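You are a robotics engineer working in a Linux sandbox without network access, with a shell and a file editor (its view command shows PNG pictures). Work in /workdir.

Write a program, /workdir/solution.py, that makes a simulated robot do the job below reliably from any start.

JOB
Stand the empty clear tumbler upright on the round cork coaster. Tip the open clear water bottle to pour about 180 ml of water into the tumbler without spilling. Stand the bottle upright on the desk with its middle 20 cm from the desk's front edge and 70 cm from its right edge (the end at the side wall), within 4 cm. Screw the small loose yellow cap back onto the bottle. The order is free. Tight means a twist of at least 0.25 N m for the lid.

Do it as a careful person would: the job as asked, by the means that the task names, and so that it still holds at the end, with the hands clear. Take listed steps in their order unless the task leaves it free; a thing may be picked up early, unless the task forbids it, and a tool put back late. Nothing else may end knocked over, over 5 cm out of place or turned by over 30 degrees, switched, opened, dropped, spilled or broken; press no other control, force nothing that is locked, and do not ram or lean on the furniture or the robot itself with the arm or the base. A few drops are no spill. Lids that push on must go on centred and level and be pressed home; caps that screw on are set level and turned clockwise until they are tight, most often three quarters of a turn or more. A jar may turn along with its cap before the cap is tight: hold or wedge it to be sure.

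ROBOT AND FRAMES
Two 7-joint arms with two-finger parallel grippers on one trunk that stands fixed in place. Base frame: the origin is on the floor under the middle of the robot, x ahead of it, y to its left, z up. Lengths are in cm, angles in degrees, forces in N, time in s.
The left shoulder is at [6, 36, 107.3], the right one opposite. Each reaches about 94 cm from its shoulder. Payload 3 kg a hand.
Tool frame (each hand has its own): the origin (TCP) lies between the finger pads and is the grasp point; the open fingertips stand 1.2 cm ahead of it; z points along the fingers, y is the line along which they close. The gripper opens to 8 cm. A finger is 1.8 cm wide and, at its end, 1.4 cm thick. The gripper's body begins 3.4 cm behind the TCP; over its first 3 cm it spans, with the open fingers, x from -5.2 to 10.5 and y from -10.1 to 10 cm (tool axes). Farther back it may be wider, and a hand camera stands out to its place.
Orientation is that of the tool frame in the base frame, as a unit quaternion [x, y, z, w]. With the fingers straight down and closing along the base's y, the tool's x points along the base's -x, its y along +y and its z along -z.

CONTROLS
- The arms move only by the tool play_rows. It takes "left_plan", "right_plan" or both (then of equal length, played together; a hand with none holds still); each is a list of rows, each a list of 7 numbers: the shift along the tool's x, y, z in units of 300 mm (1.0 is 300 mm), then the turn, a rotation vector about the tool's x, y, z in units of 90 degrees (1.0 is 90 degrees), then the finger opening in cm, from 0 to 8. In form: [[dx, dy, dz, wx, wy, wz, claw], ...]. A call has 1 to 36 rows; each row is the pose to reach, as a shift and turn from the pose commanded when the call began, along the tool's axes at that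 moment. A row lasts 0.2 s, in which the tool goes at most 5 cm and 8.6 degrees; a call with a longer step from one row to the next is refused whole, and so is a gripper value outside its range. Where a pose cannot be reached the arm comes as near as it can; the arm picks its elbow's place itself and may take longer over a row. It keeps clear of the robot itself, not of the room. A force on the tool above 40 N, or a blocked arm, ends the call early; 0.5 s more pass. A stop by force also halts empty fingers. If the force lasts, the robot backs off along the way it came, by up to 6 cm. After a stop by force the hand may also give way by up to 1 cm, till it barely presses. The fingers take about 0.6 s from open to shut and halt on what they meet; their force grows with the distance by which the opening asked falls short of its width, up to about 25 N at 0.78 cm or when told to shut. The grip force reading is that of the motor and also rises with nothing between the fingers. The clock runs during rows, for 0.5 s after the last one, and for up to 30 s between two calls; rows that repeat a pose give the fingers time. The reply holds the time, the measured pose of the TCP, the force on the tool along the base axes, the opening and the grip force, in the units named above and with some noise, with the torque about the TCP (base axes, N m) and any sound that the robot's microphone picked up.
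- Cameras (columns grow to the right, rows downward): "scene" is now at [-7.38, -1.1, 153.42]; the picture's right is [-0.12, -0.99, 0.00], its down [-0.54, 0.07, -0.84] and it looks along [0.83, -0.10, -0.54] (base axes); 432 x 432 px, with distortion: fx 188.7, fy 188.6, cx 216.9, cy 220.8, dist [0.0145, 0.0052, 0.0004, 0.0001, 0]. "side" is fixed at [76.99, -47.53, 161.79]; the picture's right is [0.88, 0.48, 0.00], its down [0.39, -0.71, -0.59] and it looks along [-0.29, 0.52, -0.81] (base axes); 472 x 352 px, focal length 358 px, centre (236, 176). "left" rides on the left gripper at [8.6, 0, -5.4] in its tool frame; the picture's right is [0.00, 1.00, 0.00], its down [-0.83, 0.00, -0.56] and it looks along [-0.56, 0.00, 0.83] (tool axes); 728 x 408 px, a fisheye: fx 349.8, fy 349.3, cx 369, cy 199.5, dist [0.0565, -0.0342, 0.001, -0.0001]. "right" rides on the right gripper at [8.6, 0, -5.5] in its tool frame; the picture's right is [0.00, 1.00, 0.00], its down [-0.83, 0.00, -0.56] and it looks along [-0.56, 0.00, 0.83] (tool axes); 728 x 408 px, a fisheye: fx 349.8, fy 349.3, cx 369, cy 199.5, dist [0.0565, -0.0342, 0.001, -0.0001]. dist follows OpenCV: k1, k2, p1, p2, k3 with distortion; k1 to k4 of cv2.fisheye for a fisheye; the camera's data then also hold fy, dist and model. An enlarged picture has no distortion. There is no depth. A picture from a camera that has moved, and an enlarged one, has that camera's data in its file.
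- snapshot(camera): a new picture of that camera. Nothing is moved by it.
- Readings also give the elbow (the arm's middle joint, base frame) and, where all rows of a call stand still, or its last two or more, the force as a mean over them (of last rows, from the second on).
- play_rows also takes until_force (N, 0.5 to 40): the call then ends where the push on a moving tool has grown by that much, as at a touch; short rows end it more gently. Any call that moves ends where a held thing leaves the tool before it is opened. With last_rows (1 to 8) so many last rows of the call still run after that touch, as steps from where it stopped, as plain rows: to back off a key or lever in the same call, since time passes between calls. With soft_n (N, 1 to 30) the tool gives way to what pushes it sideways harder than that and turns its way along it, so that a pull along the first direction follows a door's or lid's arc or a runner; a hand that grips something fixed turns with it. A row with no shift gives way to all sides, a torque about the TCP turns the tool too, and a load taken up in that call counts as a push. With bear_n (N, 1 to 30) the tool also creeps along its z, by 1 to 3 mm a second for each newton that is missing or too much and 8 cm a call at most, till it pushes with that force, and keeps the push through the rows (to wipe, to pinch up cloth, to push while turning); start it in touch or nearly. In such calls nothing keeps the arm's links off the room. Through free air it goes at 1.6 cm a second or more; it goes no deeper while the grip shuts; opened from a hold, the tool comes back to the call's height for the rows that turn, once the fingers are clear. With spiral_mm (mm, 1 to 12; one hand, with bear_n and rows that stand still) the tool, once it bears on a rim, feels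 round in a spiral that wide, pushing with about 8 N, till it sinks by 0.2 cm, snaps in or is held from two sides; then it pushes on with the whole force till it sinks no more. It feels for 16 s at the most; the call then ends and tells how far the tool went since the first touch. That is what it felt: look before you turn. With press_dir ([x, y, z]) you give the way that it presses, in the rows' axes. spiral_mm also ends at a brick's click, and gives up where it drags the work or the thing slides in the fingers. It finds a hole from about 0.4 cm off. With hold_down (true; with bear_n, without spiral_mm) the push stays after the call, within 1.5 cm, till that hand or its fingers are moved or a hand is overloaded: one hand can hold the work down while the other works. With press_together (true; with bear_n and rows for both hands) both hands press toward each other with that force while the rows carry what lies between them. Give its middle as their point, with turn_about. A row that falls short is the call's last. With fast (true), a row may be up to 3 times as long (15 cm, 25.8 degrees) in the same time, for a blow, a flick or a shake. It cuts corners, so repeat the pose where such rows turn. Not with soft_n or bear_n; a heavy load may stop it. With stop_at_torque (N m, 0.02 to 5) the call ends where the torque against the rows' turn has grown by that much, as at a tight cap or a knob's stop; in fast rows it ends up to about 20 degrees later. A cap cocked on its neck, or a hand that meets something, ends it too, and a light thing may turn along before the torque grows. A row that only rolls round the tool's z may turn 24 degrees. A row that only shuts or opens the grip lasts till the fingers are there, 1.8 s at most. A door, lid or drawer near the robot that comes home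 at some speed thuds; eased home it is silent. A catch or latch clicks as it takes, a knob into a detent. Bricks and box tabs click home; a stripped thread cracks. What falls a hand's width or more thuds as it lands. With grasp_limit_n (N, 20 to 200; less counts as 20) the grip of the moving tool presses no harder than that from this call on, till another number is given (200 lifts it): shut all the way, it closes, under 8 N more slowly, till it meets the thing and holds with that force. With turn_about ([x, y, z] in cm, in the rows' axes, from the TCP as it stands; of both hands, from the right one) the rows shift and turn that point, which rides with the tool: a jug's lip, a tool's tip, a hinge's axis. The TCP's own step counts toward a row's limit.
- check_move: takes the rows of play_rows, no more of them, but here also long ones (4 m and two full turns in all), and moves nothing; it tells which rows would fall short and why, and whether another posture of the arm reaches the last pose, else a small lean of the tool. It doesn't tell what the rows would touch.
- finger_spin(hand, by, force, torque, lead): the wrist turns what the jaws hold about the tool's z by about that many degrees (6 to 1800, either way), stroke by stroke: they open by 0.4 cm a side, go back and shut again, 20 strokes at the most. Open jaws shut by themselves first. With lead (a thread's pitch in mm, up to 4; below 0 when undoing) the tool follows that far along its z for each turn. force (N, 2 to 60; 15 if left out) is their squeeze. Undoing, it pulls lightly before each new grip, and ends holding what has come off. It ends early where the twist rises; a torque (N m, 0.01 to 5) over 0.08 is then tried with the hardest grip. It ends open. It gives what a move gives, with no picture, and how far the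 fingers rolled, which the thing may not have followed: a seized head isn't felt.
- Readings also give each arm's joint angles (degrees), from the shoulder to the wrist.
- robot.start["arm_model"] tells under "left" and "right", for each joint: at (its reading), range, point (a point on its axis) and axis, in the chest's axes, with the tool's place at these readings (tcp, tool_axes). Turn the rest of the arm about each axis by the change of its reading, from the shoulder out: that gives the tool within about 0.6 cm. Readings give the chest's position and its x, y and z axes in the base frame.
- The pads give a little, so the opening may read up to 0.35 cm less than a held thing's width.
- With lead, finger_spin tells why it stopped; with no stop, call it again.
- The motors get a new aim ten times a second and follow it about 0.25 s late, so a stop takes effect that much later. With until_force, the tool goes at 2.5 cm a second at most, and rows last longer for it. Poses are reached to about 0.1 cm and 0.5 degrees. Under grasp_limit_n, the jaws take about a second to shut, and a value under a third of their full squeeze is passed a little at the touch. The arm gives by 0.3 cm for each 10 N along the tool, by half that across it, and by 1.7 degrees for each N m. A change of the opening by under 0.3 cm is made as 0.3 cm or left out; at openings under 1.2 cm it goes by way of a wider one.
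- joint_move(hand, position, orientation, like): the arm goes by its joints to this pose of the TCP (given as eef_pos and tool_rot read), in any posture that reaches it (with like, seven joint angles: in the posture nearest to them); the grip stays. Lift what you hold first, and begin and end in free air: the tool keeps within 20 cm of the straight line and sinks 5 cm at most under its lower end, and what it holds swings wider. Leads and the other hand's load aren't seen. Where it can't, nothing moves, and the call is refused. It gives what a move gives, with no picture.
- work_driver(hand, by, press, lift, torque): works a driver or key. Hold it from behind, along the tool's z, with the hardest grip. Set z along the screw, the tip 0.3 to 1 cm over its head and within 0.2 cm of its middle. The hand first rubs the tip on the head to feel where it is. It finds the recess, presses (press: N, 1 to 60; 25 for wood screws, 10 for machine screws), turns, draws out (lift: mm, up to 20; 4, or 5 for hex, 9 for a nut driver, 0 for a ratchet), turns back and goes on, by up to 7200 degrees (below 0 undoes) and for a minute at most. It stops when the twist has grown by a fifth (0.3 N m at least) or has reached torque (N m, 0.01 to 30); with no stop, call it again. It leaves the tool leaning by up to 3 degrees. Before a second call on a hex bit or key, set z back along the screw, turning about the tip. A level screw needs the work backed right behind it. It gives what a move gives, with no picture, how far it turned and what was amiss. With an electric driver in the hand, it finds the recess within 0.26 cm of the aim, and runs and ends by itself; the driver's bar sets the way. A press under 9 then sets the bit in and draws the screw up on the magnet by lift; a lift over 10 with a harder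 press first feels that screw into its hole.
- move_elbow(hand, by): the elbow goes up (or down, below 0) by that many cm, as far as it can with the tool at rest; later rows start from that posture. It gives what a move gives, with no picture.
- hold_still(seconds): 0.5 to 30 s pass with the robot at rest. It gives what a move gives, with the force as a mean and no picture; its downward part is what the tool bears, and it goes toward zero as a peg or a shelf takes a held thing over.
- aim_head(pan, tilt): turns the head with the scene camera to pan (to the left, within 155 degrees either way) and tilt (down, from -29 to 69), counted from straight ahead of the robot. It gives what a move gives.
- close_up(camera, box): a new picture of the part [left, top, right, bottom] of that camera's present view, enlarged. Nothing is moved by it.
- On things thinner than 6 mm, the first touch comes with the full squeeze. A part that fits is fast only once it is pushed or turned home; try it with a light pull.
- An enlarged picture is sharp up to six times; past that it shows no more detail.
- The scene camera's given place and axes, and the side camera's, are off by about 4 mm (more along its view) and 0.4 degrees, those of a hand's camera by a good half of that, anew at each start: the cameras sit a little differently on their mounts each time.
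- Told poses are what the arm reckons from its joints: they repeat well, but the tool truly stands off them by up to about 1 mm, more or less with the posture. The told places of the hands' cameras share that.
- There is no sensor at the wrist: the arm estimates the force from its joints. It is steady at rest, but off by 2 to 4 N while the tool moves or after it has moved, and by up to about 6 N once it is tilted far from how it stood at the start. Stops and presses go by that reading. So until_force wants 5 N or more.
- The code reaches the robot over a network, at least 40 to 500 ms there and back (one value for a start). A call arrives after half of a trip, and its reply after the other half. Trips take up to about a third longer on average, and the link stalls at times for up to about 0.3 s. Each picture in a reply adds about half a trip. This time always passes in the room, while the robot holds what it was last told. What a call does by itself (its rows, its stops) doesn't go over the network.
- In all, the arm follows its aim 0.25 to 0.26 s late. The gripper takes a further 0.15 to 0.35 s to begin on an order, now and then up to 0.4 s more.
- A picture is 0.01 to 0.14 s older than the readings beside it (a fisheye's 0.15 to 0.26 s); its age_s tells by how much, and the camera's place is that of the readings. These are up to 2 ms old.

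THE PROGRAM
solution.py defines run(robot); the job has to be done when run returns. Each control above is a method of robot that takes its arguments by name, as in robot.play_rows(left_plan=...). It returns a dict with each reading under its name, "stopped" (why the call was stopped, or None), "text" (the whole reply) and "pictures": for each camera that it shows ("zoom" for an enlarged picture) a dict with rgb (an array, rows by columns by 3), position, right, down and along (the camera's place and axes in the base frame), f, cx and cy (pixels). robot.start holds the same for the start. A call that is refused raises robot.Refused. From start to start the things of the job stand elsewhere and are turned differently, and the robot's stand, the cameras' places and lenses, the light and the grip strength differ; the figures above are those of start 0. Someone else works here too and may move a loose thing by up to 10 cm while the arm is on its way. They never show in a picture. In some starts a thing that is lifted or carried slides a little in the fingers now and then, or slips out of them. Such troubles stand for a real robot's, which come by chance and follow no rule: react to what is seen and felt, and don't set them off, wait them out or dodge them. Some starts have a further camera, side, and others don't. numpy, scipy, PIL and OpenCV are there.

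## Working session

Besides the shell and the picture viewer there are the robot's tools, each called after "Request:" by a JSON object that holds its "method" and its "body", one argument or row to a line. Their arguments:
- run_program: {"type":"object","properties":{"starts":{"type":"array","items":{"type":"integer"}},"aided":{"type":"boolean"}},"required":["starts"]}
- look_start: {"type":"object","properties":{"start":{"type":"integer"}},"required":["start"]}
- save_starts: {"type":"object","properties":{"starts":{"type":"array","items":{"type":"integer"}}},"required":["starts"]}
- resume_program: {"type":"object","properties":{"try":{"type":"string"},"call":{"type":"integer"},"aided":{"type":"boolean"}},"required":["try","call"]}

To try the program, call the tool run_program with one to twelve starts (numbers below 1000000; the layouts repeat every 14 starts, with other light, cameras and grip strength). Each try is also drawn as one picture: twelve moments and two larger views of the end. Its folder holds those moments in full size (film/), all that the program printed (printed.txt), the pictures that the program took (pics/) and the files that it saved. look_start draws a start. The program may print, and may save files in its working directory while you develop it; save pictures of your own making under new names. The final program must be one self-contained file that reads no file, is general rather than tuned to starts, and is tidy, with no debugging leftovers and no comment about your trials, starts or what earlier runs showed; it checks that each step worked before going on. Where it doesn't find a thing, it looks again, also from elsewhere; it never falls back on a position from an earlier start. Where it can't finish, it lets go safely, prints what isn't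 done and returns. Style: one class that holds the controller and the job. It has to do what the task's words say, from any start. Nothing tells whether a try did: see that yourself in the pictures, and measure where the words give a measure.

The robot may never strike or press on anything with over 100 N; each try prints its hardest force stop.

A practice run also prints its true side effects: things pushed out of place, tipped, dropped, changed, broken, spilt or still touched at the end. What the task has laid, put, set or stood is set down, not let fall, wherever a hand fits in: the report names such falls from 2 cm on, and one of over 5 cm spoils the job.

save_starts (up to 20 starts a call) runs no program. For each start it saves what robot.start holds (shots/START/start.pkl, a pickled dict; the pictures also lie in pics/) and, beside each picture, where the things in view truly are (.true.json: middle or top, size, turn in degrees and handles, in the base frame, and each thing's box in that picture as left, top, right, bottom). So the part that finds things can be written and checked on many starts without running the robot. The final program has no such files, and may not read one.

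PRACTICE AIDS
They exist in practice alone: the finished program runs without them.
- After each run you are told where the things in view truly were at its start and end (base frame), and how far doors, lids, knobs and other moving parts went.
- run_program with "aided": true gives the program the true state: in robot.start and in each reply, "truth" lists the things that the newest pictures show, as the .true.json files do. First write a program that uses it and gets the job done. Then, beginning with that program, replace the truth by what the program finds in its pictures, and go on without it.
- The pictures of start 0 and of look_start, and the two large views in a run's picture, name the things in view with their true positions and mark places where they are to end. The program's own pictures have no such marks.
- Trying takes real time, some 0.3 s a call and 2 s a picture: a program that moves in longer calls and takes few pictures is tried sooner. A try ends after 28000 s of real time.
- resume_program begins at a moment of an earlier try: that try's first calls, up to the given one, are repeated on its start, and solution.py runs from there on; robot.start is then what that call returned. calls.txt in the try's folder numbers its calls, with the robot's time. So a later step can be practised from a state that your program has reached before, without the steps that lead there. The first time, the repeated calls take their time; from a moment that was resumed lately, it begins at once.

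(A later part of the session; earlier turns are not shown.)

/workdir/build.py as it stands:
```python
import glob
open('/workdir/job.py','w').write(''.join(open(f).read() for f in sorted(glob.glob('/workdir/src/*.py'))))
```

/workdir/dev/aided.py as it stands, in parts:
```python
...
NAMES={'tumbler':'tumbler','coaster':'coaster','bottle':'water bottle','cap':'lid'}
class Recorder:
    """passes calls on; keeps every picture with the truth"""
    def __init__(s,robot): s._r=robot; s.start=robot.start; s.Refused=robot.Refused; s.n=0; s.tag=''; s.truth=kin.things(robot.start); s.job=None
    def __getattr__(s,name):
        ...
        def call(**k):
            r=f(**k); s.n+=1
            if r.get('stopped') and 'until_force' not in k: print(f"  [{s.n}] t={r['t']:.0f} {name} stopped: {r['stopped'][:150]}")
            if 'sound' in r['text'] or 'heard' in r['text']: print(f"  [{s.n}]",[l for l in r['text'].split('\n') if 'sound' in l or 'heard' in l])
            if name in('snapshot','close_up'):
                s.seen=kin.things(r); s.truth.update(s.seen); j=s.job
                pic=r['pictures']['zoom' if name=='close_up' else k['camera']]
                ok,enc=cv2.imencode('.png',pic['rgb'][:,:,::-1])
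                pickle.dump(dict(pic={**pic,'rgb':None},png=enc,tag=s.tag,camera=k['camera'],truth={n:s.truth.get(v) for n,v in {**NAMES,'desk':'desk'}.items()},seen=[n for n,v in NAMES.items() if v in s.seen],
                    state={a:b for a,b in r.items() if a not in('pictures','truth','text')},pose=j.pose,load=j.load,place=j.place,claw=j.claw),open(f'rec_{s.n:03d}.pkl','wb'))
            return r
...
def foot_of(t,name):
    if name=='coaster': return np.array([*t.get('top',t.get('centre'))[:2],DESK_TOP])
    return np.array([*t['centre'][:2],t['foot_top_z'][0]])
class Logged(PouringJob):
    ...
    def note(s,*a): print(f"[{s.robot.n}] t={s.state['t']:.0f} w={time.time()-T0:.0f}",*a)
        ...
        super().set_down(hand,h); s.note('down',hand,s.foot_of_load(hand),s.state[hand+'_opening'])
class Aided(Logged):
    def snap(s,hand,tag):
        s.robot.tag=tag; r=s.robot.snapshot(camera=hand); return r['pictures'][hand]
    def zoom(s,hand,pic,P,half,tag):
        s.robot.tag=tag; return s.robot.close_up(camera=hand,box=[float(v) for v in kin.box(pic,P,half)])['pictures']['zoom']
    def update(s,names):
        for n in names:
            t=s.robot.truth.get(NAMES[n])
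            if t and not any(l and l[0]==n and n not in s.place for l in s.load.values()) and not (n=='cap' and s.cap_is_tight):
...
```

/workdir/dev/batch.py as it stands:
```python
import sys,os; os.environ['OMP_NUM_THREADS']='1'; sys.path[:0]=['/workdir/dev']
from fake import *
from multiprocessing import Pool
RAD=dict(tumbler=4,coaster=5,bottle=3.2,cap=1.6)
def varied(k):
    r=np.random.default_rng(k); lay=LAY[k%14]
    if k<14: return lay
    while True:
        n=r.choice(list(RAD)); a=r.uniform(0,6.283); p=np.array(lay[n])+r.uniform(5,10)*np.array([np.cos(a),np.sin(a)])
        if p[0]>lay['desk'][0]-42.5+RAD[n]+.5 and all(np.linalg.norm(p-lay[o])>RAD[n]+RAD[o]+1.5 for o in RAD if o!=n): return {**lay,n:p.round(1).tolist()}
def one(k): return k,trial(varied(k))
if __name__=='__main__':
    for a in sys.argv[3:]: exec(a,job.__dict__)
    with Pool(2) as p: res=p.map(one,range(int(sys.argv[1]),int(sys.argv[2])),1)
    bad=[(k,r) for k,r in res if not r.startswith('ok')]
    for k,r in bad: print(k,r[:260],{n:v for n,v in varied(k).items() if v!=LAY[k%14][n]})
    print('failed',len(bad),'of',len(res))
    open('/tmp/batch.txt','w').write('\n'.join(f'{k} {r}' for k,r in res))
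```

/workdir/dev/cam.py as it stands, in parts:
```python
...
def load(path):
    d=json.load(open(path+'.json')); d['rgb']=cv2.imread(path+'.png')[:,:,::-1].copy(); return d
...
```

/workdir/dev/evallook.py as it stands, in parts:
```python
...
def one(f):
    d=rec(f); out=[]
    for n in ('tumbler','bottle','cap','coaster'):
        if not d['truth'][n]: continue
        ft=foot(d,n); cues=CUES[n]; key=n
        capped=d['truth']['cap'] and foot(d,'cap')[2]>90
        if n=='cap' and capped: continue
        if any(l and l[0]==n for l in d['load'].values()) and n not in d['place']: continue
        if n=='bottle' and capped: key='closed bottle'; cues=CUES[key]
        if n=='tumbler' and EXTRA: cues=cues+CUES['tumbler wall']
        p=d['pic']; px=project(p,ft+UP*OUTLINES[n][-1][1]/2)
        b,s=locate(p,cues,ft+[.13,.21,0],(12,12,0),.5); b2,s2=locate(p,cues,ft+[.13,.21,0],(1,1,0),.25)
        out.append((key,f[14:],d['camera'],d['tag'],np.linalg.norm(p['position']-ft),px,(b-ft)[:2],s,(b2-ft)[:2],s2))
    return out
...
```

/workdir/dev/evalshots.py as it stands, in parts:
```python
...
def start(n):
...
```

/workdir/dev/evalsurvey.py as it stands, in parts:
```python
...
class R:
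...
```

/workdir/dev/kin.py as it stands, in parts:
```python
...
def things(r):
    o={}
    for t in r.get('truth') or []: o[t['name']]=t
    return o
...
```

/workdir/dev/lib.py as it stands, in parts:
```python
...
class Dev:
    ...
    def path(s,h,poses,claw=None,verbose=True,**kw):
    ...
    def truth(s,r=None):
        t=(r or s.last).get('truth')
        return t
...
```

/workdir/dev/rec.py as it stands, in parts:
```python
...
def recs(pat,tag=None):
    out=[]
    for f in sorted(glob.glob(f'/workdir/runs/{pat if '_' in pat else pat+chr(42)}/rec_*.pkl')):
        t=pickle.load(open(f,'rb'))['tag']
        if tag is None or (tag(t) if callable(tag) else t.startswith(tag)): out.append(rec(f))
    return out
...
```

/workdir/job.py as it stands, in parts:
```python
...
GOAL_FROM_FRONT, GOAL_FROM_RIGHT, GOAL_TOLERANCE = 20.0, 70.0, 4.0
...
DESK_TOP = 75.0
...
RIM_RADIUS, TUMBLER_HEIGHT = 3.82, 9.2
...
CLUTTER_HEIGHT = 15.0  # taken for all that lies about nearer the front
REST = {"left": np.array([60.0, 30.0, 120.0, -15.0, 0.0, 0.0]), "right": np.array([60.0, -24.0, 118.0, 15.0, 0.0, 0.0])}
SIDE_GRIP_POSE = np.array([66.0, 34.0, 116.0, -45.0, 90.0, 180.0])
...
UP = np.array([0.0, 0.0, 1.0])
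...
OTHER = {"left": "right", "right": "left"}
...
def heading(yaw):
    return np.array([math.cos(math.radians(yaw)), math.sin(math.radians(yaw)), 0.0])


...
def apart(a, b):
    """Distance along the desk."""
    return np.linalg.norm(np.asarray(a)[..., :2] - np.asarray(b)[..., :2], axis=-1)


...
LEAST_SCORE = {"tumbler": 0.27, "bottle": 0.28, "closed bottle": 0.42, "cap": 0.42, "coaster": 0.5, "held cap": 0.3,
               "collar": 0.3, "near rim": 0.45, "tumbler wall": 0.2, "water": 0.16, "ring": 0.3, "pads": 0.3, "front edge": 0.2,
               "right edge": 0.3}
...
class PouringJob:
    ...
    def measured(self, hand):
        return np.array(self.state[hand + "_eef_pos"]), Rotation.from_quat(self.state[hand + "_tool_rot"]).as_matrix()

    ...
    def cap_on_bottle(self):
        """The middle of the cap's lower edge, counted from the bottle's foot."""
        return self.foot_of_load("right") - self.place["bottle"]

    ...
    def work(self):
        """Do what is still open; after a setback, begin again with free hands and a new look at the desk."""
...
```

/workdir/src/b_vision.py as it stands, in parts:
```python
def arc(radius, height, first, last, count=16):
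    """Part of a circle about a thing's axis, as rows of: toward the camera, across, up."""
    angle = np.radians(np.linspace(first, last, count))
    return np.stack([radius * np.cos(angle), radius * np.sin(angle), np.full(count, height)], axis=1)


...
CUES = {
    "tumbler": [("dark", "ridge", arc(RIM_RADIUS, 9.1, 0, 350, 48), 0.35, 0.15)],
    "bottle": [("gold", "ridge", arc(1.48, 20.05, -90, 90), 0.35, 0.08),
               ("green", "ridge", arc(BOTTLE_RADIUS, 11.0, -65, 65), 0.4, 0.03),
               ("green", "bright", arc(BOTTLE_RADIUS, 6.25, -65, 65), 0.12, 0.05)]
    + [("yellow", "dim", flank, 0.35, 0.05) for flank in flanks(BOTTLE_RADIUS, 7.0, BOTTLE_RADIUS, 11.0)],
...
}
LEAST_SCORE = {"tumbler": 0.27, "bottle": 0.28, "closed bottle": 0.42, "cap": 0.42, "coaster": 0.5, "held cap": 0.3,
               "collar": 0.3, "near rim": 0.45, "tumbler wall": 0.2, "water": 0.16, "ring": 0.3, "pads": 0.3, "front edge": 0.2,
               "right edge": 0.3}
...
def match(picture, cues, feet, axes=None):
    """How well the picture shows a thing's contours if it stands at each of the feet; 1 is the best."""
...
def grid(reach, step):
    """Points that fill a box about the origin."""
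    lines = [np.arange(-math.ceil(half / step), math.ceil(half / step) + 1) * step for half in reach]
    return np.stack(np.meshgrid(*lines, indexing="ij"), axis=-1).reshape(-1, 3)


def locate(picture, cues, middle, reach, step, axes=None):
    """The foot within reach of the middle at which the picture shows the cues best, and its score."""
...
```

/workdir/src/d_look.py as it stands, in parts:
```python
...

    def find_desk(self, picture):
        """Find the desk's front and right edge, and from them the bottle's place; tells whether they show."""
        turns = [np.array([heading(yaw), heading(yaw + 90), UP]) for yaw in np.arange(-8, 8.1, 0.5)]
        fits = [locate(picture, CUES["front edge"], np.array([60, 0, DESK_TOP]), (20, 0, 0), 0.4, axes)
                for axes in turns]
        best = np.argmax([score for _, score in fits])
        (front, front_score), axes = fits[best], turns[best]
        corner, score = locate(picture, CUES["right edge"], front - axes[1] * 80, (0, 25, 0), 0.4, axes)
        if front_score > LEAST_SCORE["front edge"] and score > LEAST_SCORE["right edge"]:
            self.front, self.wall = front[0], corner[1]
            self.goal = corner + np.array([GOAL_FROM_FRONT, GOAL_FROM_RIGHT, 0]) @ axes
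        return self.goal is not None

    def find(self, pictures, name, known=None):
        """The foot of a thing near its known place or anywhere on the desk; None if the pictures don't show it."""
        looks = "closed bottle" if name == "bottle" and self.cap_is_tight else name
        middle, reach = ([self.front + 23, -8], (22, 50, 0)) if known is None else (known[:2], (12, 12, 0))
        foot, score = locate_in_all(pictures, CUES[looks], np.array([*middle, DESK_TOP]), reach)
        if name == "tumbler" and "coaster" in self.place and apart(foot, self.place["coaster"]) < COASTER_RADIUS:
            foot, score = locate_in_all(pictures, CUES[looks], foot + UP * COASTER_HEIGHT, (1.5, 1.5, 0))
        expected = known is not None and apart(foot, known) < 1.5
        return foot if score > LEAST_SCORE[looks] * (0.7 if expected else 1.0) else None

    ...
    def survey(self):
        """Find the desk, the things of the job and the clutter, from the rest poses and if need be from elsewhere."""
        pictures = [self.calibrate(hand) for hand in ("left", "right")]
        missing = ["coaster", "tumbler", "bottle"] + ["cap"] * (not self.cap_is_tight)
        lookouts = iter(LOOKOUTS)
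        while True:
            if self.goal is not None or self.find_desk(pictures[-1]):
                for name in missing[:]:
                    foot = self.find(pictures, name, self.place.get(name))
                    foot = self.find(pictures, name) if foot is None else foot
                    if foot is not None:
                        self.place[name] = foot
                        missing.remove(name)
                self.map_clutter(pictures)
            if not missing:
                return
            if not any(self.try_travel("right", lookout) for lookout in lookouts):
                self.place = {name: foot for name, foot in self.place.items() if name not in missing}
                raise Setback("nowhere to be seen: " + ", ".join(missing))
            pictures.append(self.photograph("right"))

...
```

```bash
cd /workdir; python - <<'EOF'
def sub(f,a,b,n=1):
    s=open(f).read(); assert s.count(a)>=1,(f,a); open(f,'w').write(s.replace(a,b,n))
sub('src/b_vision.py','arc(RIM_RADIUS, 9.1, 0, 350, 48), 0.35, 0.15)','arc(3.88, 9.1, 0, 350, 48), 0.5, 0.15)')
sub('src/b_vision.py','{"tumbler": 0.27,','{"tumbler": 0.39,')
sub('dev/evallook.py','(12,12,0),.5)','(12,12,0),.33)')
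EOF
python build.py; python dev/evallook.py '014_start0,015_*' | grep -v '^     '; python dev/evalsurvey.py; cat > /tmp/b.py <<'EOF'
import sys; sys.path.insert(0,'/workdir/dev')
from evalshots import *
NM=('tumbler','bottle','cap','coaster')
def one(n):
    P,lay,cal=start(n); o=[]
    for k in NM:
        c=CUES[k]; f=np.array([*lay[k],75.])
        t=[locate(p,c,f,(1,1,0),.25) for p in P]
        G=np.array([lay['desk'][0]-19.5,-8,75])+grid((22,50,0),.5); G=G[apart(G,f)>5]; fs=[]
        for p in P:
            s=match(p,c,G); fs.append(max(locate(p,c,G[i],(.3,.3,0),.15)[1] for i in np.argsort(-s)[:4]))
        o.append([t[0][1],t[1][1],*fs])
    return o
with Pool(2) as Q: R=np.array(Q.map(one,range(40)))
for i,k in enumerate(NM):
    r=R[:,i]; print(k,'left',np.sort(r[:,0])[[0,2,20]],'right',np.sort(r[:,1])[[0,2,20]],'best',np.sort(r[:,:2].max(1))[:3],'false',np.sort(r[:,2:4].max(1))[::-1][[0,1,2,20]])
EOF
python /tmp/b.py
```

```text
480 16.44922709465027
== tumbler named scores [0.18 0.2  0.2  0.25 0.27 0.3  0.31 0.43 0.49 0.5  0.5  0.54 0.72 0.73 0.75 0.75 0.76 0.76 0.77 0.77 0.8  0.8  0.81] errs [0.05 0.06 0.06 0.07 0.08 0.08 0.12 0.13 0.13 0.14 0.16 0.18 0.18 0.19 0.2  0.2  0.25 0.27 0.42 3.11 3.34 8.16 8.45]
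  all good 84 [0.23 0.49 0.58 0.72] bad 37 [0.26 0.25 0.24 0.22 0.21 0.2  0.2  0.18 0.14 0.14]
== bottle named scores [0.27 0.36 0.37 0.39 0.4  0.42 0.43 0.5  0.55 0.55 0.56 0.61 0.62 0.64] errs [0.14 0.15 0.27 0.32 0.34 0.38 0.44 0.5  0.5  0.51 0.59 0.91 0.99 1.03]
  all good 62 [0.27 0.36 0.41 0.46] bad 39 [0.21 0.2  0.2  0.19 0.19 0.16 0.15 0.15 0.14 0.14]
== closed bottle named scores [0.62 0.65 0.66 0.67 0.68 0.69 0.7  0.72 0.73 0.73 0.73 0.74 0.74 0.75 0.75] errs [0.08 0.12 0.18 0.19 0.2  0.2  0.2  0.21 0.23 0.24 0.26 0.3  0.37 0.42 0.46]
  all good 23 [0.56 0.6  0.67 0.73] bad 0 []
== cap named scores [0.14 0.63 0.7  0.71 0.72 0.72 0.72 0.72 0.73 0.73 0.73 0.73 0.74 0.74 0.75 0.75 0.75 0.75 0.75 0.75 0.76 0.76 0.76 0.76 0.76 0.77 0.77 0.77 0.77] errs [0.01 0.04 0.04 0.04 0.04 0.05 0.05 0.08 0.08 0.08 0.08 0.08 0.08 0.08 0.09 0.11 0.11 0.12 0.12 0.16 0.16 0.17 0.21 0.23 0.24 0.24 0.3  0.37 9.29]
  all good 70 [0.42 0.66 0.69 0.74] bad 34 [0.68 0.68 0.67 0.62 0.52 0.49 0.29 0.28 0.17 0.16]
== coaster named scores [0.4  0.46 0.46 0.46 0.47 0.52 0.54 0.55 0.57 0.58] errs [0.28 0.3  0.34 0.37 0.44 0.45 0.49 0.5  0.58 0.85]
  all good 109 [0.37 0.52 0.59 0.65] bad 22 [0.5  0.48 0.45 0.38 0.36 0.35 0.3  0.3  0.29 0.28]
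tumbler left [0.29 0.4  0.59] right [0.36 0.52 0.67] best [0.48 0.52 0.53] false [0.35 0.32 0.32 0.28]
bottle left [0.36 0.4  0.47] right [0.14 0.35 0.4 ] best [0.41 0.42 0.42] false [0.3  0.3  0.29 0.25]
cap left [0.09 0.19 0.65] right [0.19 0.28 0.69] best [0.19 0.21 0.28] false [0.33 0.33 0.33 0.29]
coaster left [0.39 0.5  0.65] right [0.5  0.59 0.64] best [0.61 0.63 0.63] false [0.55 0.53 0.51 0.43]multiprocessing.pool.RemoteTraceback: 
"""
Traceback (most recent call last):
  File "/workdir/dev/evalsurvey.py", line 19, in one
    return n,res,j.goal[:2]-(lay['desk']-[22.5,12]),{k:round(float(apart(v,lay[k])),1) for k,v in j.place.items() if k in lay},j.room,time.time()-t
                 ~~~~~~^^^^
TypeError: 'NoneType' object is not subscriptable
"""

The above exception was the direct cause of the following exception:

Traceback (most recent call last):
  File "/workdir/dev/evalsurvey.py", line 21, in <module>
    with Pool(2) as Q: out=Q.map(one,range(40))
                           ~~~~~^^^^^^^^^^^^^^^
TypeError: 'NoneType' object is not subscriptable
```

```bash
cd /workdir; python - <<'EOF'
def sub(f,a,b,n=1):
    s=open(f).read(); assert s.count(a)>=1,(f,a); open(f,'w').write(s.replace(a,b,n))
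D='src/d_look.py'
s=open(D).read(); i=s.index('    def find_desk'); j=s.index('    def find(self')
s=s[:i]+'''    def find_desk(self, pictures):
        """Find the desk's front and right edge, and from them the bottle's place; tells whether they show."""
        turns = [np.array([heading(yaw), heading(yaw + 90), UP]) for yaw in np.arange(-8, 8.1, 0.5)]
        fits = [(*locate(picture, CUES["front edge"], np.array([60, 0, DESK_TOP]), (20, 0, 0), 0.4, axes), axes)
                for picture in pictures for axes in turns]
        front, front_score, axes = max(fits, key=lambda fit: fit[1])
        corner, score = locate(pictures[-1], CUES["right edge"], front - axes[1] * 80, (0, 25, 0), 0.4, axes)
        if front_score > LEAST_SCORE["front edge"] and score > LEAST_SCORE["right edge"]:
            self.front, self.wall = front[0], corner[1]
            self.goal = corner + np.array([GOAL_FROM_FRONT, GOAL_FROM_RIGHT, 0]) @ axes
        return self.goal is not None

'''+s[j:]
s=s.replace('self.find_desk(pictures[-1]):','self.find_desk(pictures):'); open(D,'w').write(s)
sub('src/b_vision.py','"bottle": 0.28, "closed bottle": 0.42, "cap": 0.42, "coaster": 0.5,','"bottle": 0.32, "closed bottle": 0.42, "cap": 0.42, "coaster": 0.53,')
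EOF
python build.py; python dev/evalsurvey.py; python dev/batch.py 0 42
```

```text
goal err mean [-0.1  0.2] sd [0.6 0.4] max [2.8 0.9] cpu 9.53858757019043
18 FAIL place_tumbler: the right hand can't get at the tumbler cpu2 sim32 n16 | r:cap[20.  0.] put[ 72. -36.]y20 {'coaster': [88.0, 5.3]}
31 FAIL pour_water: the left hand can't get at the bottle cpu3 sim58 n31 | r:cap[10.  0.] put[ 66. -36.]y20 r:tumbler[20.  0.] put[ 64.9 -11.9]y20 {'bottle': [98.7, 16.0]}
41 FAIL fit_cap: the right hand can't get at the cap cpu2 sim75 n37 | r:tumbler[10.  0.] put[62.7  0.2]y40 l:bottle[-40.  90.] pour(-60, 1) view50,12 put[75.  2.]y-85 {'bottle': [65.9, 14.0]}
failed 3 of 42
```

```bash
cd /workdir; cat > /tmp/b.py <<'EOF'
import sys; sys.path.insert(0,'/workdir/dev')
from evalshots import *
turns=[(y,np.array([heading(y),heading(y+90),UP])) for y in np.arange(-8,8.1,.5)]
def fit(P,front):
    o=[]
    for p in P:
        y,(f,s)=max(((y,locate(p,CUES['front edge'],np.array([60,0,75.]),(20,0,0),.4,a)) for y,a in turns),key=lambda t:t[1][1])
        o.append((round(float(f[0]+10*math.tan(math.radians(y))-front),1),float(y),round(float(s),2)))
    return o
def one(n):
    P,lay,cal=start(n); return n,lay['desk'][0]-42.5,fit(P,lay['desk'][0]-42.5)
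with Pool(2) as Q:
    for r in Q.map(one,range(40)):
        if max(abs(a[0]) for a in r[2])>.8: print(r)
for run in ('014_start0','015_start1','015_start13','015_start2','015_start9'):
    R=recs(run,'survey')[:2]; fr=R[0]['truth']['desk']['top'][0]-42.5; print(run,fr,fit([d['pic'] for d in R],fr))
EOF
python /tmp/b.py
```

```text
(3, 58.0, [(-0.1, 0.0, 0.41), (-2.1, 0.0, 0.52)])
(13, 53.0, [(-0.2, 0.0, 0.44), (21.6, -0.5, 0.17)])
(21, 63.0, [(0.3, 0.0, 0.55), (-2.1, 0.0, 0.47)])
(23, 58.0, [(0.3, 0.5, 0.46), (-2.8, 0.0, 0.51)])
(25, 53.0, [(-2.2, 0.5, 0.42), (0.0, -0.5, 0.46)])
(28, 58.0, [(-0.9, 0.5, 0.44), (0.1, 0.5, 0.52)])
(32, 58.0, [(-0.8, 0.5, 0.48), (-1.1, 0.5, 0.5)])
(38, 53.0, [(-0.4, 0.0, 0.41), (2.6, 0.0, 0.19)])
(39, 53.0, [(-0.7, 0.5, 0.43), (25.9, -1.5, 0.18)])
014_start0 58.0 [(-0.1, 0.0, 0.47), (-0.4, 0.0, 0.54)]
015_start1 58.0 [(-0.1, 0.0, 0.46), (-0.1, 0.0, 0.53)]
015_start13 53.0 [(0.2, 0.0, 0.29), (0.3, -0.5, 0.31)]
015_start2 63.0 [(-0.6, 0.5, 0.49), (-0.7, 0.0, 0.57)]
015_start9 58.0 [(-0.3, 0.0, 0.42), (-0.2, 0.0, 0.51)]
```

```bash
cd /workdir; python - <<'EOF'
def sub(f,a,b,n=1):
    s=open(f).read(); assert s.count(a)>=1,(f,a); open(f,'w').write(s.replace(a,b,n))
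sub('src/b_vision.py','"front edge": 0.2,','"front edge": 0.24,')
sub('src/a_head.py','REST = {"left": np.array([60.0, 30.0, 120.0, -15.0, 0.0, 0.0]), "right": np.array([60.0, -24.0, 118.0, 15.0, 0.0, 0.0])}','REST = {"left": np.array([58.0, 30.0, 120.0, -15.0, 0.0, 0.0]), "right": np.array([58.0, -24.0, 118.0, 15.0, 0.0, 0.0])}')
A='dev/aided.py'
s=open(A).read(); i=s.index('class Aided')
s=s[:i].replace("s.truth=kin.things(robot.start);","s.truth=kin.things(robot.start) if 'truth' in robot.start else {};").replace("s.seen=kin.things(r);","s.seen=kin.things(r) if 'truth' in r else {};")
s=s.replace("pickle.dump(dict(pic={**pic,'rgb':None},","pickle.dump(dict(calibrated=True,meas={h:j.measured(h) for h in OTHER},poured=j.poured,pic={**pic,'rgb':None,'position':pic['position']+j.measured(k['camera'])[1]@j.camera_error[k['camera']]},")
s+='''class Seeing(Logged):
    """the real program, with a log of how its beliefs compare with the truth"""
    def photograph(s,hand,box=None):
        f=sys._getframe(1); s.robot.tag=f.f_code.co_name+' '+' '.join(f.f_locals.get('names',())); return super().photograph(hand,box)
    def errs(s):
        return {n:tuple((f-foot_of(s.robot.seen[NAMES[n]],n)).round(1).tolist()) for n,f in s.place.items() if NAMES[n] in s.robot.seen}
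    def survey(s):
        super().survey(); d=s.robot.truth.get('desk')
        s.note('survey',{n:f[:2].round(1).tolist() for n,f in s.place.items()},'err',s.errs(),'goal',s.goal[:2],d and s.goal[:2]-d['top'][:2]+[22.5,12])
    def find(s,pictures,name,known=None):
        r=super().find(pictures,name,known)
        if r is not None and known is not None and apart(r,known)>1.3: s.note('MOVED?',name,known,'->',r)
        return r
    def look(s,hand,*names):
        r=super().look(hand,*names); e=s.errs(); s.note('look',hand,names,r,{n:v for n,v in e.items() if n in names or max(map(abs,v))>1}); return r
    def plan_pour(s):
        r=super().plan_pour(); s.note('pour plan',r); return r
    def aim_lip(s):
        a=s.load['left'][1]; r=super().aim_lip(); s.note('aim',s.load['left'][1]-a,r[1]-s.place['tumbler']); s.levels=[]; return r
    def read_level(s,box,foot,step):
        r=super().read_level(box,foot,step); s.levels.append(f"{abs(s.pose['left'][5]-180):.1f}:{s.poured:.0f}")
        if not step: s.note('levels',' '.join(s.levels)); s.levels=[]
        return r
    def see_cap(s,box,neck_reach=None):
        r=super().see_cap(box,neck_reach); t=s.robot.truth; o=None
        if 'lid' in t: o=np.array(t['lid']['centre'])-UP*.66-foot_of(t['water bottle'],'bottle'),t['lid']['tilt'],t['water bottle']['tilt']
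        s.note('cap',r,s.cap_on_bottle(),'true',o,'load',s.load['right'][1]); return r
    def spin_cap(s,*a):
        r=super().spin_cap(*a); s.note('spin',a,r,s.state['text'][-150:].replace('\\n',' | ')); return r
'''
open(A,'w').write(s)
open('solution.py','w').write("import sys\nsys.path.insert(0,'/workdir/dev')\nimport aided\ndef run(robot):\n    aided.Seeing(robot).work()\n")
EOF
python build.py; python -m pyflakes job.py 2>/dev/null; python -c "import sys; sys.path.insert(0,'dev'); import aided"
```

```text
(no output)
```

Request:
{"method": "run_program", "body": {
  "starts": [3,4,7,10],
  "aided": true
}}

```text
start 3: the program ran to its end; ended at 351 s after 232 calls; force stops 0; side effects: none; picture: runs/021_start3/film.png
truly, at the start (base frame, cm): tumbler middle [74.9, -25.1, 79.6], turned -39.0 degrees; coaster top [64.9, -11.9, 75.6], turned 80.0 degrees; water bottle middle [91.1, 12.5, 85.6], turned 125.0 degrees; desk top [100.5, -2.0, 75.0], turned -90.0 degrees
truly, at the end (base frame, cm): tumbler middle [64.7, -12.0, 80.2], turned -34.0 degrees; coaster top [64.9, -11.9, 75.6], turned 80.0 degrees; water bottle middle [77.8, -14.4, 85.6], turned 108.0 degrees; desk top [100.5, -2.0, 75.0], turned -90.0 degrees; lid middle [77.8, -14.4, 96.0], turned 55.0 degrees; coaster middle [64.9, -11.9, 75.3], turned 80.0 degrees
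truly, parts that move: desk left drawer slides from 0 (shut) to 380 (open) mm: 0 at the start, 0 to 0 on the way, 0 at the end; desk right drawer slides from 0 (shut) to 380 (open) mm: 0 at the start, 0 to 0 on the way, 0 at the end; hand vacuum power button slides from 0 (shut) to 2 (open) mm: -0 at the start, -0 to -0 on the way, -0 at the end; desk cleaner bottle trigger turns from 0 (shut) to 20 (open) degrees: -0 at the start, -0 to -0 on the way, -0 at the end
held thing left the tool; the commanded pose is now the measured one
  [153] ['heard: thud']
Setback: stopped in row 9 (right hand): the held thing left the tool; the commanded pose is now the measured one
[166] t=224 w=804 survey {'coaster': [64.6, -12.3], 'tumbler': [64.6, -12.0], 'bottle': [67.6, 1.7], 'cap': [70.6, -28.3]} err {'coaster': (-0.3, -0.4, 0.0), 'tumbler': (-0.1, -0.0, 0.0), 'bottle': (-0.1, -0.3, 0.0), 'cap': (0.1, 0.2, 0.0)} goal [ 77.75 -14.4 ] [-0.25 -0.4 ]
[169] t=230 w=815 look left ('bottle',) True {'bottle': (-0.1, 0.2, 0.0)}
[171] t=232 w=820 look left ('bottle',) True {'bottle': (-0.2, 0.2, 0.0)}
[174] t=237 w=828 took left bottle [ 67.29   2.52  83.   -50.    90.   180.  ] 5.97
[177] t=242 w=836 down left [67.78  1.98 74.98] 5.97
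[182] t=251 w=854 look right ('cap',) True {'cap': (-0.0, -0.1, 0.0)}
[184] t=252 w=858 look right ('cap',) True {'cap': (-0.1, -0.0, 0.0)}
[187] t=258 w=868 took right cap [ 70.44 -28.52  76.35   0.     0.     0.  ] 3.04
[192] t=265 w=890 cap True [-0.09  0.27 22.92] true (array([ 0.  ,  0.2 , 23.14]), 0, 0) load [ 0.03 -0.03  1.54]
[194] t=266 w=895 cap True [ 0.01 -0.02 22.07] true (array([ 0.1 ,  0.  , 22.24]), 0, 0) load [0.04 0.02 1.54]
[196] t=268 w=900 cap True [-0.   -0.04 21.8 ] true (array([ 0.1 , -0.1 , 21.84]), 0, 0) load [0.05 0.03 1.53]
[199] t=272 w=914 cap True [-0.02 -0.   20.64] true (array([ 0.  ,  0.  , 20.64]), 0, 0) load [0.02 0.04 1.56]
  [203] t=306 finger_spin stopped: the twist at the wrist rose to the torque asked for
[203] t=306 w=998 spin (720, 0.4) True .0, 0.0], [0.0, 0.0, 1.0]] | head pan, tilt: [-11.3, 43.2] | fingers rolled: 141.0 | strokes: 3 | stopped: the twist at the wrist rose to the torque asked for
[204] t=306 w=1000 cap True [ 0.05 -0.02 20.32] true (array([ 0.  ,  0.  , 20.34]), 0, 0) load [-0.01  0.03  1.26]
[210] t=315 w=1023 look right ('bottle',) True {'bottle': (-0.1, -0.1, 0.0)}
[212] t=317 w=1029 look right ('bottle',) True {'bottle': (-0.1, -0.0, 0.0)}
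[215] t=323 w=1044 took right bottle [ 67.84   1.78  96.73 -50.     0.     0.  ] 3.04
[221] t=333 w=1079 look left () True {}
[223] t=338 w=1095 down right [ 77.74 -14.4   74.99] 3.04
[227] t=343 w=1105 look right ('bottle',) True {'bottle': (-0.1, -0.1, 0.0)}
[232] t=350 w=1120 survey {'coaster': [64.8, -12.4], 'tumbler': [64.6, -12.0], 'bottle': [77.9, -14.5]} err {'coaster': (-0.1, -0.5, 0.0), 'tumbler': (-0.1, 0.0, 0.0), 'bottle': (0.1, -0.1, 0.0)} goal [ 77.75 -14.4 ] [-0.25 -0.4 ]
Done, with 178 ml

start 4: the program ran to its end; ended at 292 s after 183 calls; force stops 0; side effects: none; picture: runs/021_start4/film.png
truly, at the start (base frame, cm): tumbler middle [62.8, -4.9, 79.6], turned 15.0 degrees; coaster top [79.5, 0.4, 75.6], turned -90.0 degrees; water bottle middle [78.5, 15.4, 85.6], turned -90.0 degrees; desk top [100.5, 3.0, 75.0], turned -90.0 degrees
truly, at the end (base frame, cm): tumbler middle [79.2, 0.5, 80.2], turned 76.0 degrees; coaster top [79.6, 0.4, 75.6], turned -90.0 degrees; water bottle middle [77.8, -8.8, 85.6], turned -85.0 degrees; desk top [100.5, 3.0, 75.0], turned -90.0 degrees; lid middle [77.8, -8.8, 96.0], turned 38.0 degrees
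truly, parts that move: desk left drawer slides from 0 (shut) to 380 (open) mm: 0 at the start, 0 to 0 on the way, 0 at the end; desk right drawer slides from 0 (shut) to 380 (open) mm: 0 at the start, 0 to 0 on the way, 0 at the end; hand vacuum power button slides from 0 (shut) to 2 (open) mm: -0 at the start, -0 to -0 on the way, -0 at the end; desk cleaner bottle trigger turns from 0 (shut) to 20 (open) degrees: -0 at the start, -0 to -0 on the way, -0 at the end
.0, 0.0, 0.0)}
[43] t=74 w=147 look right () True {}
[48] t=84 w=163 look left ('bottle',) True {'bottle': (0.3, -0.1, 0.0)}
[50] t=87 w=168 look left ('bottle',) True {'bottle': (0.3, -0.1, 0.0)}
[53] t=92 w=177 took left bottle [ 78.53  15.62  83.   -45.    90.   180.  ] 5.81
[54] t=92 w=180 look right () True {}
[54] t=92 w=180 pour plan ((-35, 1), array([ 73.01, -10.28,  91.16,  60.  ,  40.  ,   0.  ]))
[60] t=105 w=219 aim [-0.04  0.   -0.3 ] [0.   0.   0.11]
[117] t=151 w=792 levels 66.7:0 71.3:0 74.3:0 76.4:0 78.0:0 79.3:0 80.4:22 81.5:33 82.5:50 83.4:61 84.4:80 85.3:100 86.1:118 86.5:132 86.8:145 86.9:153 87.0:164 87.2:167 87.3:168 87.4:171 87.5:172 87.7:173 87.8:173 87.9:173 88.1:175 88.2:174 88.3:177 76.3:177
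[121] t=167 w=826 down left [67.66  9.96 74.98] 5.81
[126] t=177 w=850 look right ('cap',) True {'cap': (-0.1, 0.0, 0.0)}
[128] t=178 w=855 look right ('cap',) True {'cap': (0.0, 0.1, 0.0)}
[131] t=184 w=865 took right cap [ 71.83 -35.94  76.35  10.     0.     0.  ] 3.04
[137] t=195 w=901 cap True [-0.11 -0.04 23.27] true (array([-0.1 ,  0.  , 23.34]), 0, 0) load [ 0.15 -0.    1.21]
[139] t=197 w=908 cap True [ 0.06  0.   22.16] true (array([ 0.  ,  0.1 , 22.14]), 0, 0) load [ 0.2  -0.    1.19]
[141] t=199 w=915 cap True [ 0.   -0.02 21.64] true (array([ 0.  ,  0.1 , 21.64]), 0, 0) load [0.15 0.02 1.21]
[144] t=202 w=929 cap True [-0.02 -0.03 20.67] true (array([ 0.  ,  0.  , 20.64]), 0, 0) load [0.1  0.   1.22]
  [148] t=238 finger_spin stopped: the twist at the wrist rose to the torque asked for
[148] t=238 w=1018 spin (720, 0.4) True  1.0, 0.0], [0.0, 0.0, 1.0]] | head pan, tilt: [2.1, 47.2] | fingers rolled: 141.0 | strokes: 3 | stopped: the twist at the wrist rose to the torque asked for
[149] t=238 w=1022 cap True [ 0.04  0.03 20.38] true (array([ 0.  ,  0.  , 20.34]), 0, 0) load [-0.08  0.05  0.85]
[155] t=247 w=1048 look right ('bottle',) True {'bottle': (-0.0, 0.1, 0.0)}
[157] t=249 w=1056 look right ('bottle',) True {'bottle': (0.0, -0.0, 0.0)}
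[160] t=256 w=1072 took right bottle [ 67.7    9.99  96.89 -30.    12.     0.  ] 3.06
[170] t=271 w=1129 look left () True {}
[174] t=279 w=1156 down right [77.78 -8.67 75.01] 3.06
[178] t=284 w=1167 look right ('bottle',) True {'bottle': (-0.2, 0.2, 0.0)}
[183] t=292 w=1181 survey {'coaster': [79.7, 0.5], 'tumbler': [79.3, 0.6], 'bottle': [78.1, -9.1]} err {'coaster': (0.1, 0.1, 0.0), 'tumbler': (0.1, 0.1, 0.0), 'bottle': (0.3, -0.3, 0.0)} goal [77.73 -8.65] [-0.27  0.35]
Done, with 177 ml

start 7: the program ran to its end; ended at 340 s after 177 calls; force stops 0; side effects: none; picture: runs/021_start7/film.png
truly, at the start (base frame, cm): tumbler middle [75.8, -42.4, 79.6], turned -87.0 degrees; coaster top [69.9, -6.7, 75.6], turned -167.0 degrees; water bottle middle [82.0, 14.2, 85.6], turned 93.0 degrees; desk top [105.5, 3.0, 75.0], turned -90.0 degrees; lid middle [74.0, 5.6, 75.6], turned -90.0 degrees
truly, at the end (base frame, cm): tumbler middle [69.6, -6.5, 80.2], turned -86.0 degrees; coaster top [69.9, -6.7, 75.6], turned -167.0 degrees; water bottle middle [81.1, -8.7, 85.6], turned 90.0 degrees; desk top [105.5, 3.0, 75.0], turned -90.0 degrees; lid middle [81.1, -8.7, 96.0], turned -22.0 degrees
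truly, parts that move: desk left drawer slides from 0 (shut) to 380 (open) mm: 0 at the start, 0 to 0 on the way, 0 at the end; desk right drawer slides from 0 (shut) to 380 (open) mm: 0 at the start, 0 to 0 on the way, 0 at the end; desk fan speed dial turns from 0 (shut) to 120 (open) degrees: 0 at the start, 0 to 0 on the way, 0 at the end
ler': (0.1, -0.1, 0.0)}
[43] t=86 w=152 look right () True {}
[48] t=98 w=169 look left ('bottle',) True {'bottle': (0.3, -0.3, 0.0)}
[50] t=101 w=175 look left ('bottle',) True {'bottle': (0.4, -0.2, 0.0)}
[53] t=108 w=185 took left bottle [ 82.12  14.29  83.   -45.    90.   180.  ] 5.85
[54] t=108 w=187 look right () True {}
[54] t=108 w=188 pour plan ((-45, 1), array([ 60.11, -14.57,  91.16,  40.  ,  40.  ,   0.  ]))
[60] t=121 w=223 aim [ 0.19  0.   -0.38] [0.  0.  0.2]
[115] t=187 w=895 levels 66.7:0 71.3:0 74.3:0 76.4:0 78.0:0 79.3:0 80.4:0 81.5:0 82.5:23 83.4:41 84.4:56 85.3:75 86.3:95 87.1:112 87.7:128 88.0:141 88.1:150 88.2:158 88.4:156 88.5:164 88.6:167 88.8:172 88.9:173 89.0:173 89.2:171 89.3:182 77.3:179
[119] t=202 w=926 down left [71.38  5.92 75.21] 5.83
[124] t=212 w=954 look right ('cap',) True {'cap': (0.0, -0.1, 0.0)}
[126] t=215 w=961 look right ('cap',) True {'cap': (0.1, -0.1, 0.0)}
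[129] t=222 w=976 took right cap [ 69.41 -30.03  76.35  10.     0.     0.  ] 3.05
[134] t=231 w=1011 cap True [-0.21 -0.01 23.01] true (array([-0.2 ,  0.  , 23.14]), 0, 0) load [0.08 0.02 1.35]
[136] t=235 w=1020 cap True [-0.02 -0.06 22.2 ] true (array([ 0.  ,  0.  , 22.24]), 0, 0) load [0.15 0.04 1.36]
[138] t=237 w=1028 cap True [-0.01  0.04 21.72] true (array([ 0.  ,  0.1 , 21.74]), 0, 0) load [0.13 0.05 1.32]
[141] t=242 w=1045 cap True [-0.02 -0.02 20.64] true (array([ 0.  ,  0.  , 20.64]), 0, 0) load [0.15 0.06 1.31]
  [145] t=278 finger_spin stopped: the twist at the wrist rose to the torque asked for
[145] t=278 w=1151 spin (720, 0.4) True 1.0, 0.0], [0.0, 0.0, 1.0]] | head pan, tilt: [-7.7, 45.5] | fingers rolled: 142.0 | strokes: 3 | stopped: the twist at the wrist rose to the torque asked for
[146] t=278 w=1155 cap True [ 0.18  0.02 20.31] true (array([ 0.  ,  0.  , 20.34]), 0, 0) load [-0.09  0.02  1.1 ]
[152] t=290 w=1186 look right ('bottle',) True {'bottle': (0.1, -0.1, 0.0)}
[154] t=292 w=1195 look right ('bottle',) True {'bottle': (0.3, -0.1, 0.0)}
[157] t=301 w=1215 took right bottle [ 71.78   5.88  96.89 -30.    12.     0.  ] 3.05
[165] t=314 w=1265 look left () True {}
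[169] t=325 w=1293 down right [81.41 -8.84 75.  ] 3.05
[172] t=329 w=1305 look right ('bottle',) True {'bottle': (0.3, -0.1, 0.0)}
[177] t=339 w=1321 survey {'coaster': [70.0, -7.0], 'tumbler': [69.7, -6.5], 'bottle': [81.5, -9.2]} err {'coaster': (0.1, -0.3, 0.0), 'tumbler': (0.1, -0.0, 0.0), 'bottle': (0.4, -0.5, 0.0)} goal [81.35 -8.9 ] [-1.65  0.1 ]
Done, with 179 ml

start 10: the program ran to its end; ended at 392 s after 212 calls; force stops 0; side effects: none; picture: runs/021_start10/film.png
truly, at the start (base frame, cm): tumbler middle [61.1, -13.6, 79.6], turned -75.0 degrees; coaster top [61.0, 18.7, 75.6], turned 12.0 degrees; water bottle middle [71.4, 18.0, 85.6], turned -90.0 degrees; desk top [95.5, 3.0, 75.0], turned -90.0 degrees
truly, at the end (base frame, cm): tumbler middle [60.1, 18.0, 80.2], turned -144.0 degrees; coaster top [61.0, 18.7, 75.6], turned 12.0 degrees; water bottle middle [72.9, -8.6, 85.6], turned -84.0 degrees; desk top [95.5, 3.0, 75.0], turned -90.0 degrees; lid middle [72.9, -8.6, 96.0], turned 3.0 degrees; coaster middle [61.0, 18.7, 75.3], turned 12.0 degrees
truly, parts that move: desk left drawer slides from 0 (shut) to 380 (open) mm: 0 at the start, 0 to 0 on the way, 0 at the end; desk right drawer slides from 0 (shut) to 380 (open) mm: 0 at the start, 0 to 0 on the way, 0 at the end; hand vacuum power button slides from 0 (shut) to 2 (open) mm: -0 at the start, -0 to -0 on the way, -0 at the end; desk fan speed dial turns from 0 (shut) to 120 (open) degrees: 0 at the start, 0 to 0 on the way, 0 at the end
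184 w=851 levels 88.7:176 88.9:176 89.0:176 89.1:180 77.1:180
[126] t=207 w=899 down left [ 59.06 -22.03  74.71] 5.86
[134] t=226 w=944 look right ('cap',) True {'cap': (0.2, -0.2, 0.0)}
[136] t=228 w=949 look right ('cap',) True {'cap': (0.2, -0.2, 0.0)}
[139] t=235 w=962 took right cap [ 67.29 -36.09  76.51 120.    12.     0.  ] 3.04
[142] t=240 w=976 down right [ 67.04 -42.02  74.99] 3.04
[148] t=252 w=1000 look left ('bottle',) True {'bottle': (-0.0, -0.2, 0.0)}
[150] t=255 w=1007 look left ('bottle',) True {'bottle': (-0.0, -0.3, 0.0)}
[153] t=261 w=1018 took left bottle [ 58.87 -21.81  83.   -60.    90.   180.  ] 5.95
[156] t=266 w=1031 down left [ 59.09 -22.02  74.98] 5.95
[161] t=276 w=1056 look right ('cap',) True {'cap': (0.3, 0.1, 0.0)}
[163] t=278 w=1062 look right ('cap',) True {'cap': (0.3, 0.0, 0.0)}
[166] t=285 w=1077 took right cap [ 67.2  -41.77  76.35 180.     0.     0.  ] 3.07
[172] t=293 w=1106 cap True [-0.04 -0.15 23.42] true (array([-0.2 , -0.2 , 23.34]), 0, 0) load [0.04 0.05 1.24]
[174] t=295 w=1115 cap True [-0.02 -0.01 22.07] true (array([-0.2 , -0.1 , 21.94]), 0, 0) load [ 0.02 -0.03  1.27]
[176] t=297 w=1122 cap True [-0.04  0.02 21.68] true (array([-0.2 , -0.1 , 21.64]), 0, 0) load [ 0.03 -0.01  1.3 ]
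[179] t=302 w=1138 cap True [ 0.04  0.03 20.69] true (array([ 0.  ,  0.1 , 20.64]), 0, 0) load [-0.06  0.01  1.32]
  [183] t=338 finger_spin stopped: the twist at the wrist rose to the torque asked for
[183] t=338 w=1233 spin (720, 0.4) True 1.0, 0.0], [0.0, 0.0, 1.0]] | head pan, tilt: [-1.1, 48.4] | fingers rolled: 164.0 | strokes: 4 | stopped: the twist at the wrist rose to the torque asked for
[184] t=338 w=1237 cap True [-0.06  0.08 20.31] true (array([ 0.  ,  0.  , 20.34]), 0, 0) load [-0.04 -0.08  1.35]
[190] t=348 w=1263 look right ('bottle',) True {'bottle': (0.3, -0.2, 0.0)}
[192] t=351 w=1270 look right ('bottle',) True {'bottle': (0.3, -0.3, 0.0)}
[195] t=358 w=1288 took right bottle [ 59.28 -22.23  96.73 120.     0.     0.  ] 3.07
[201] t=370 w=1334 look left () True {}
[203] t=376 w=1352 down right [73.13 -8.97 75.02] 3.07
[207] t=382 w=1364 look right ('bottle',) True {'bottle': (0.3, -0.3, 0.0)}
[212] t=392 w=1382 MOVED? tumbler [61.11 18.71 75.6 ] -> [59.86 17.81 75.6 ]
[212] t=392 w=1382 survey {'coaster': [60.8, 18.2], 'tumbler': [59.9, 17.8], 'bottle': [72.7, -8.9]} err {'coaster': (-0.2, -0.5, 0.0), 'tumbler': (-0.2, -0.2, 0.0), 'bottle': (-0.2, -0.3, 0.0)} goal [72.97 -9.01] [-0.03 -0.01]
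Done, with 180 ml
```

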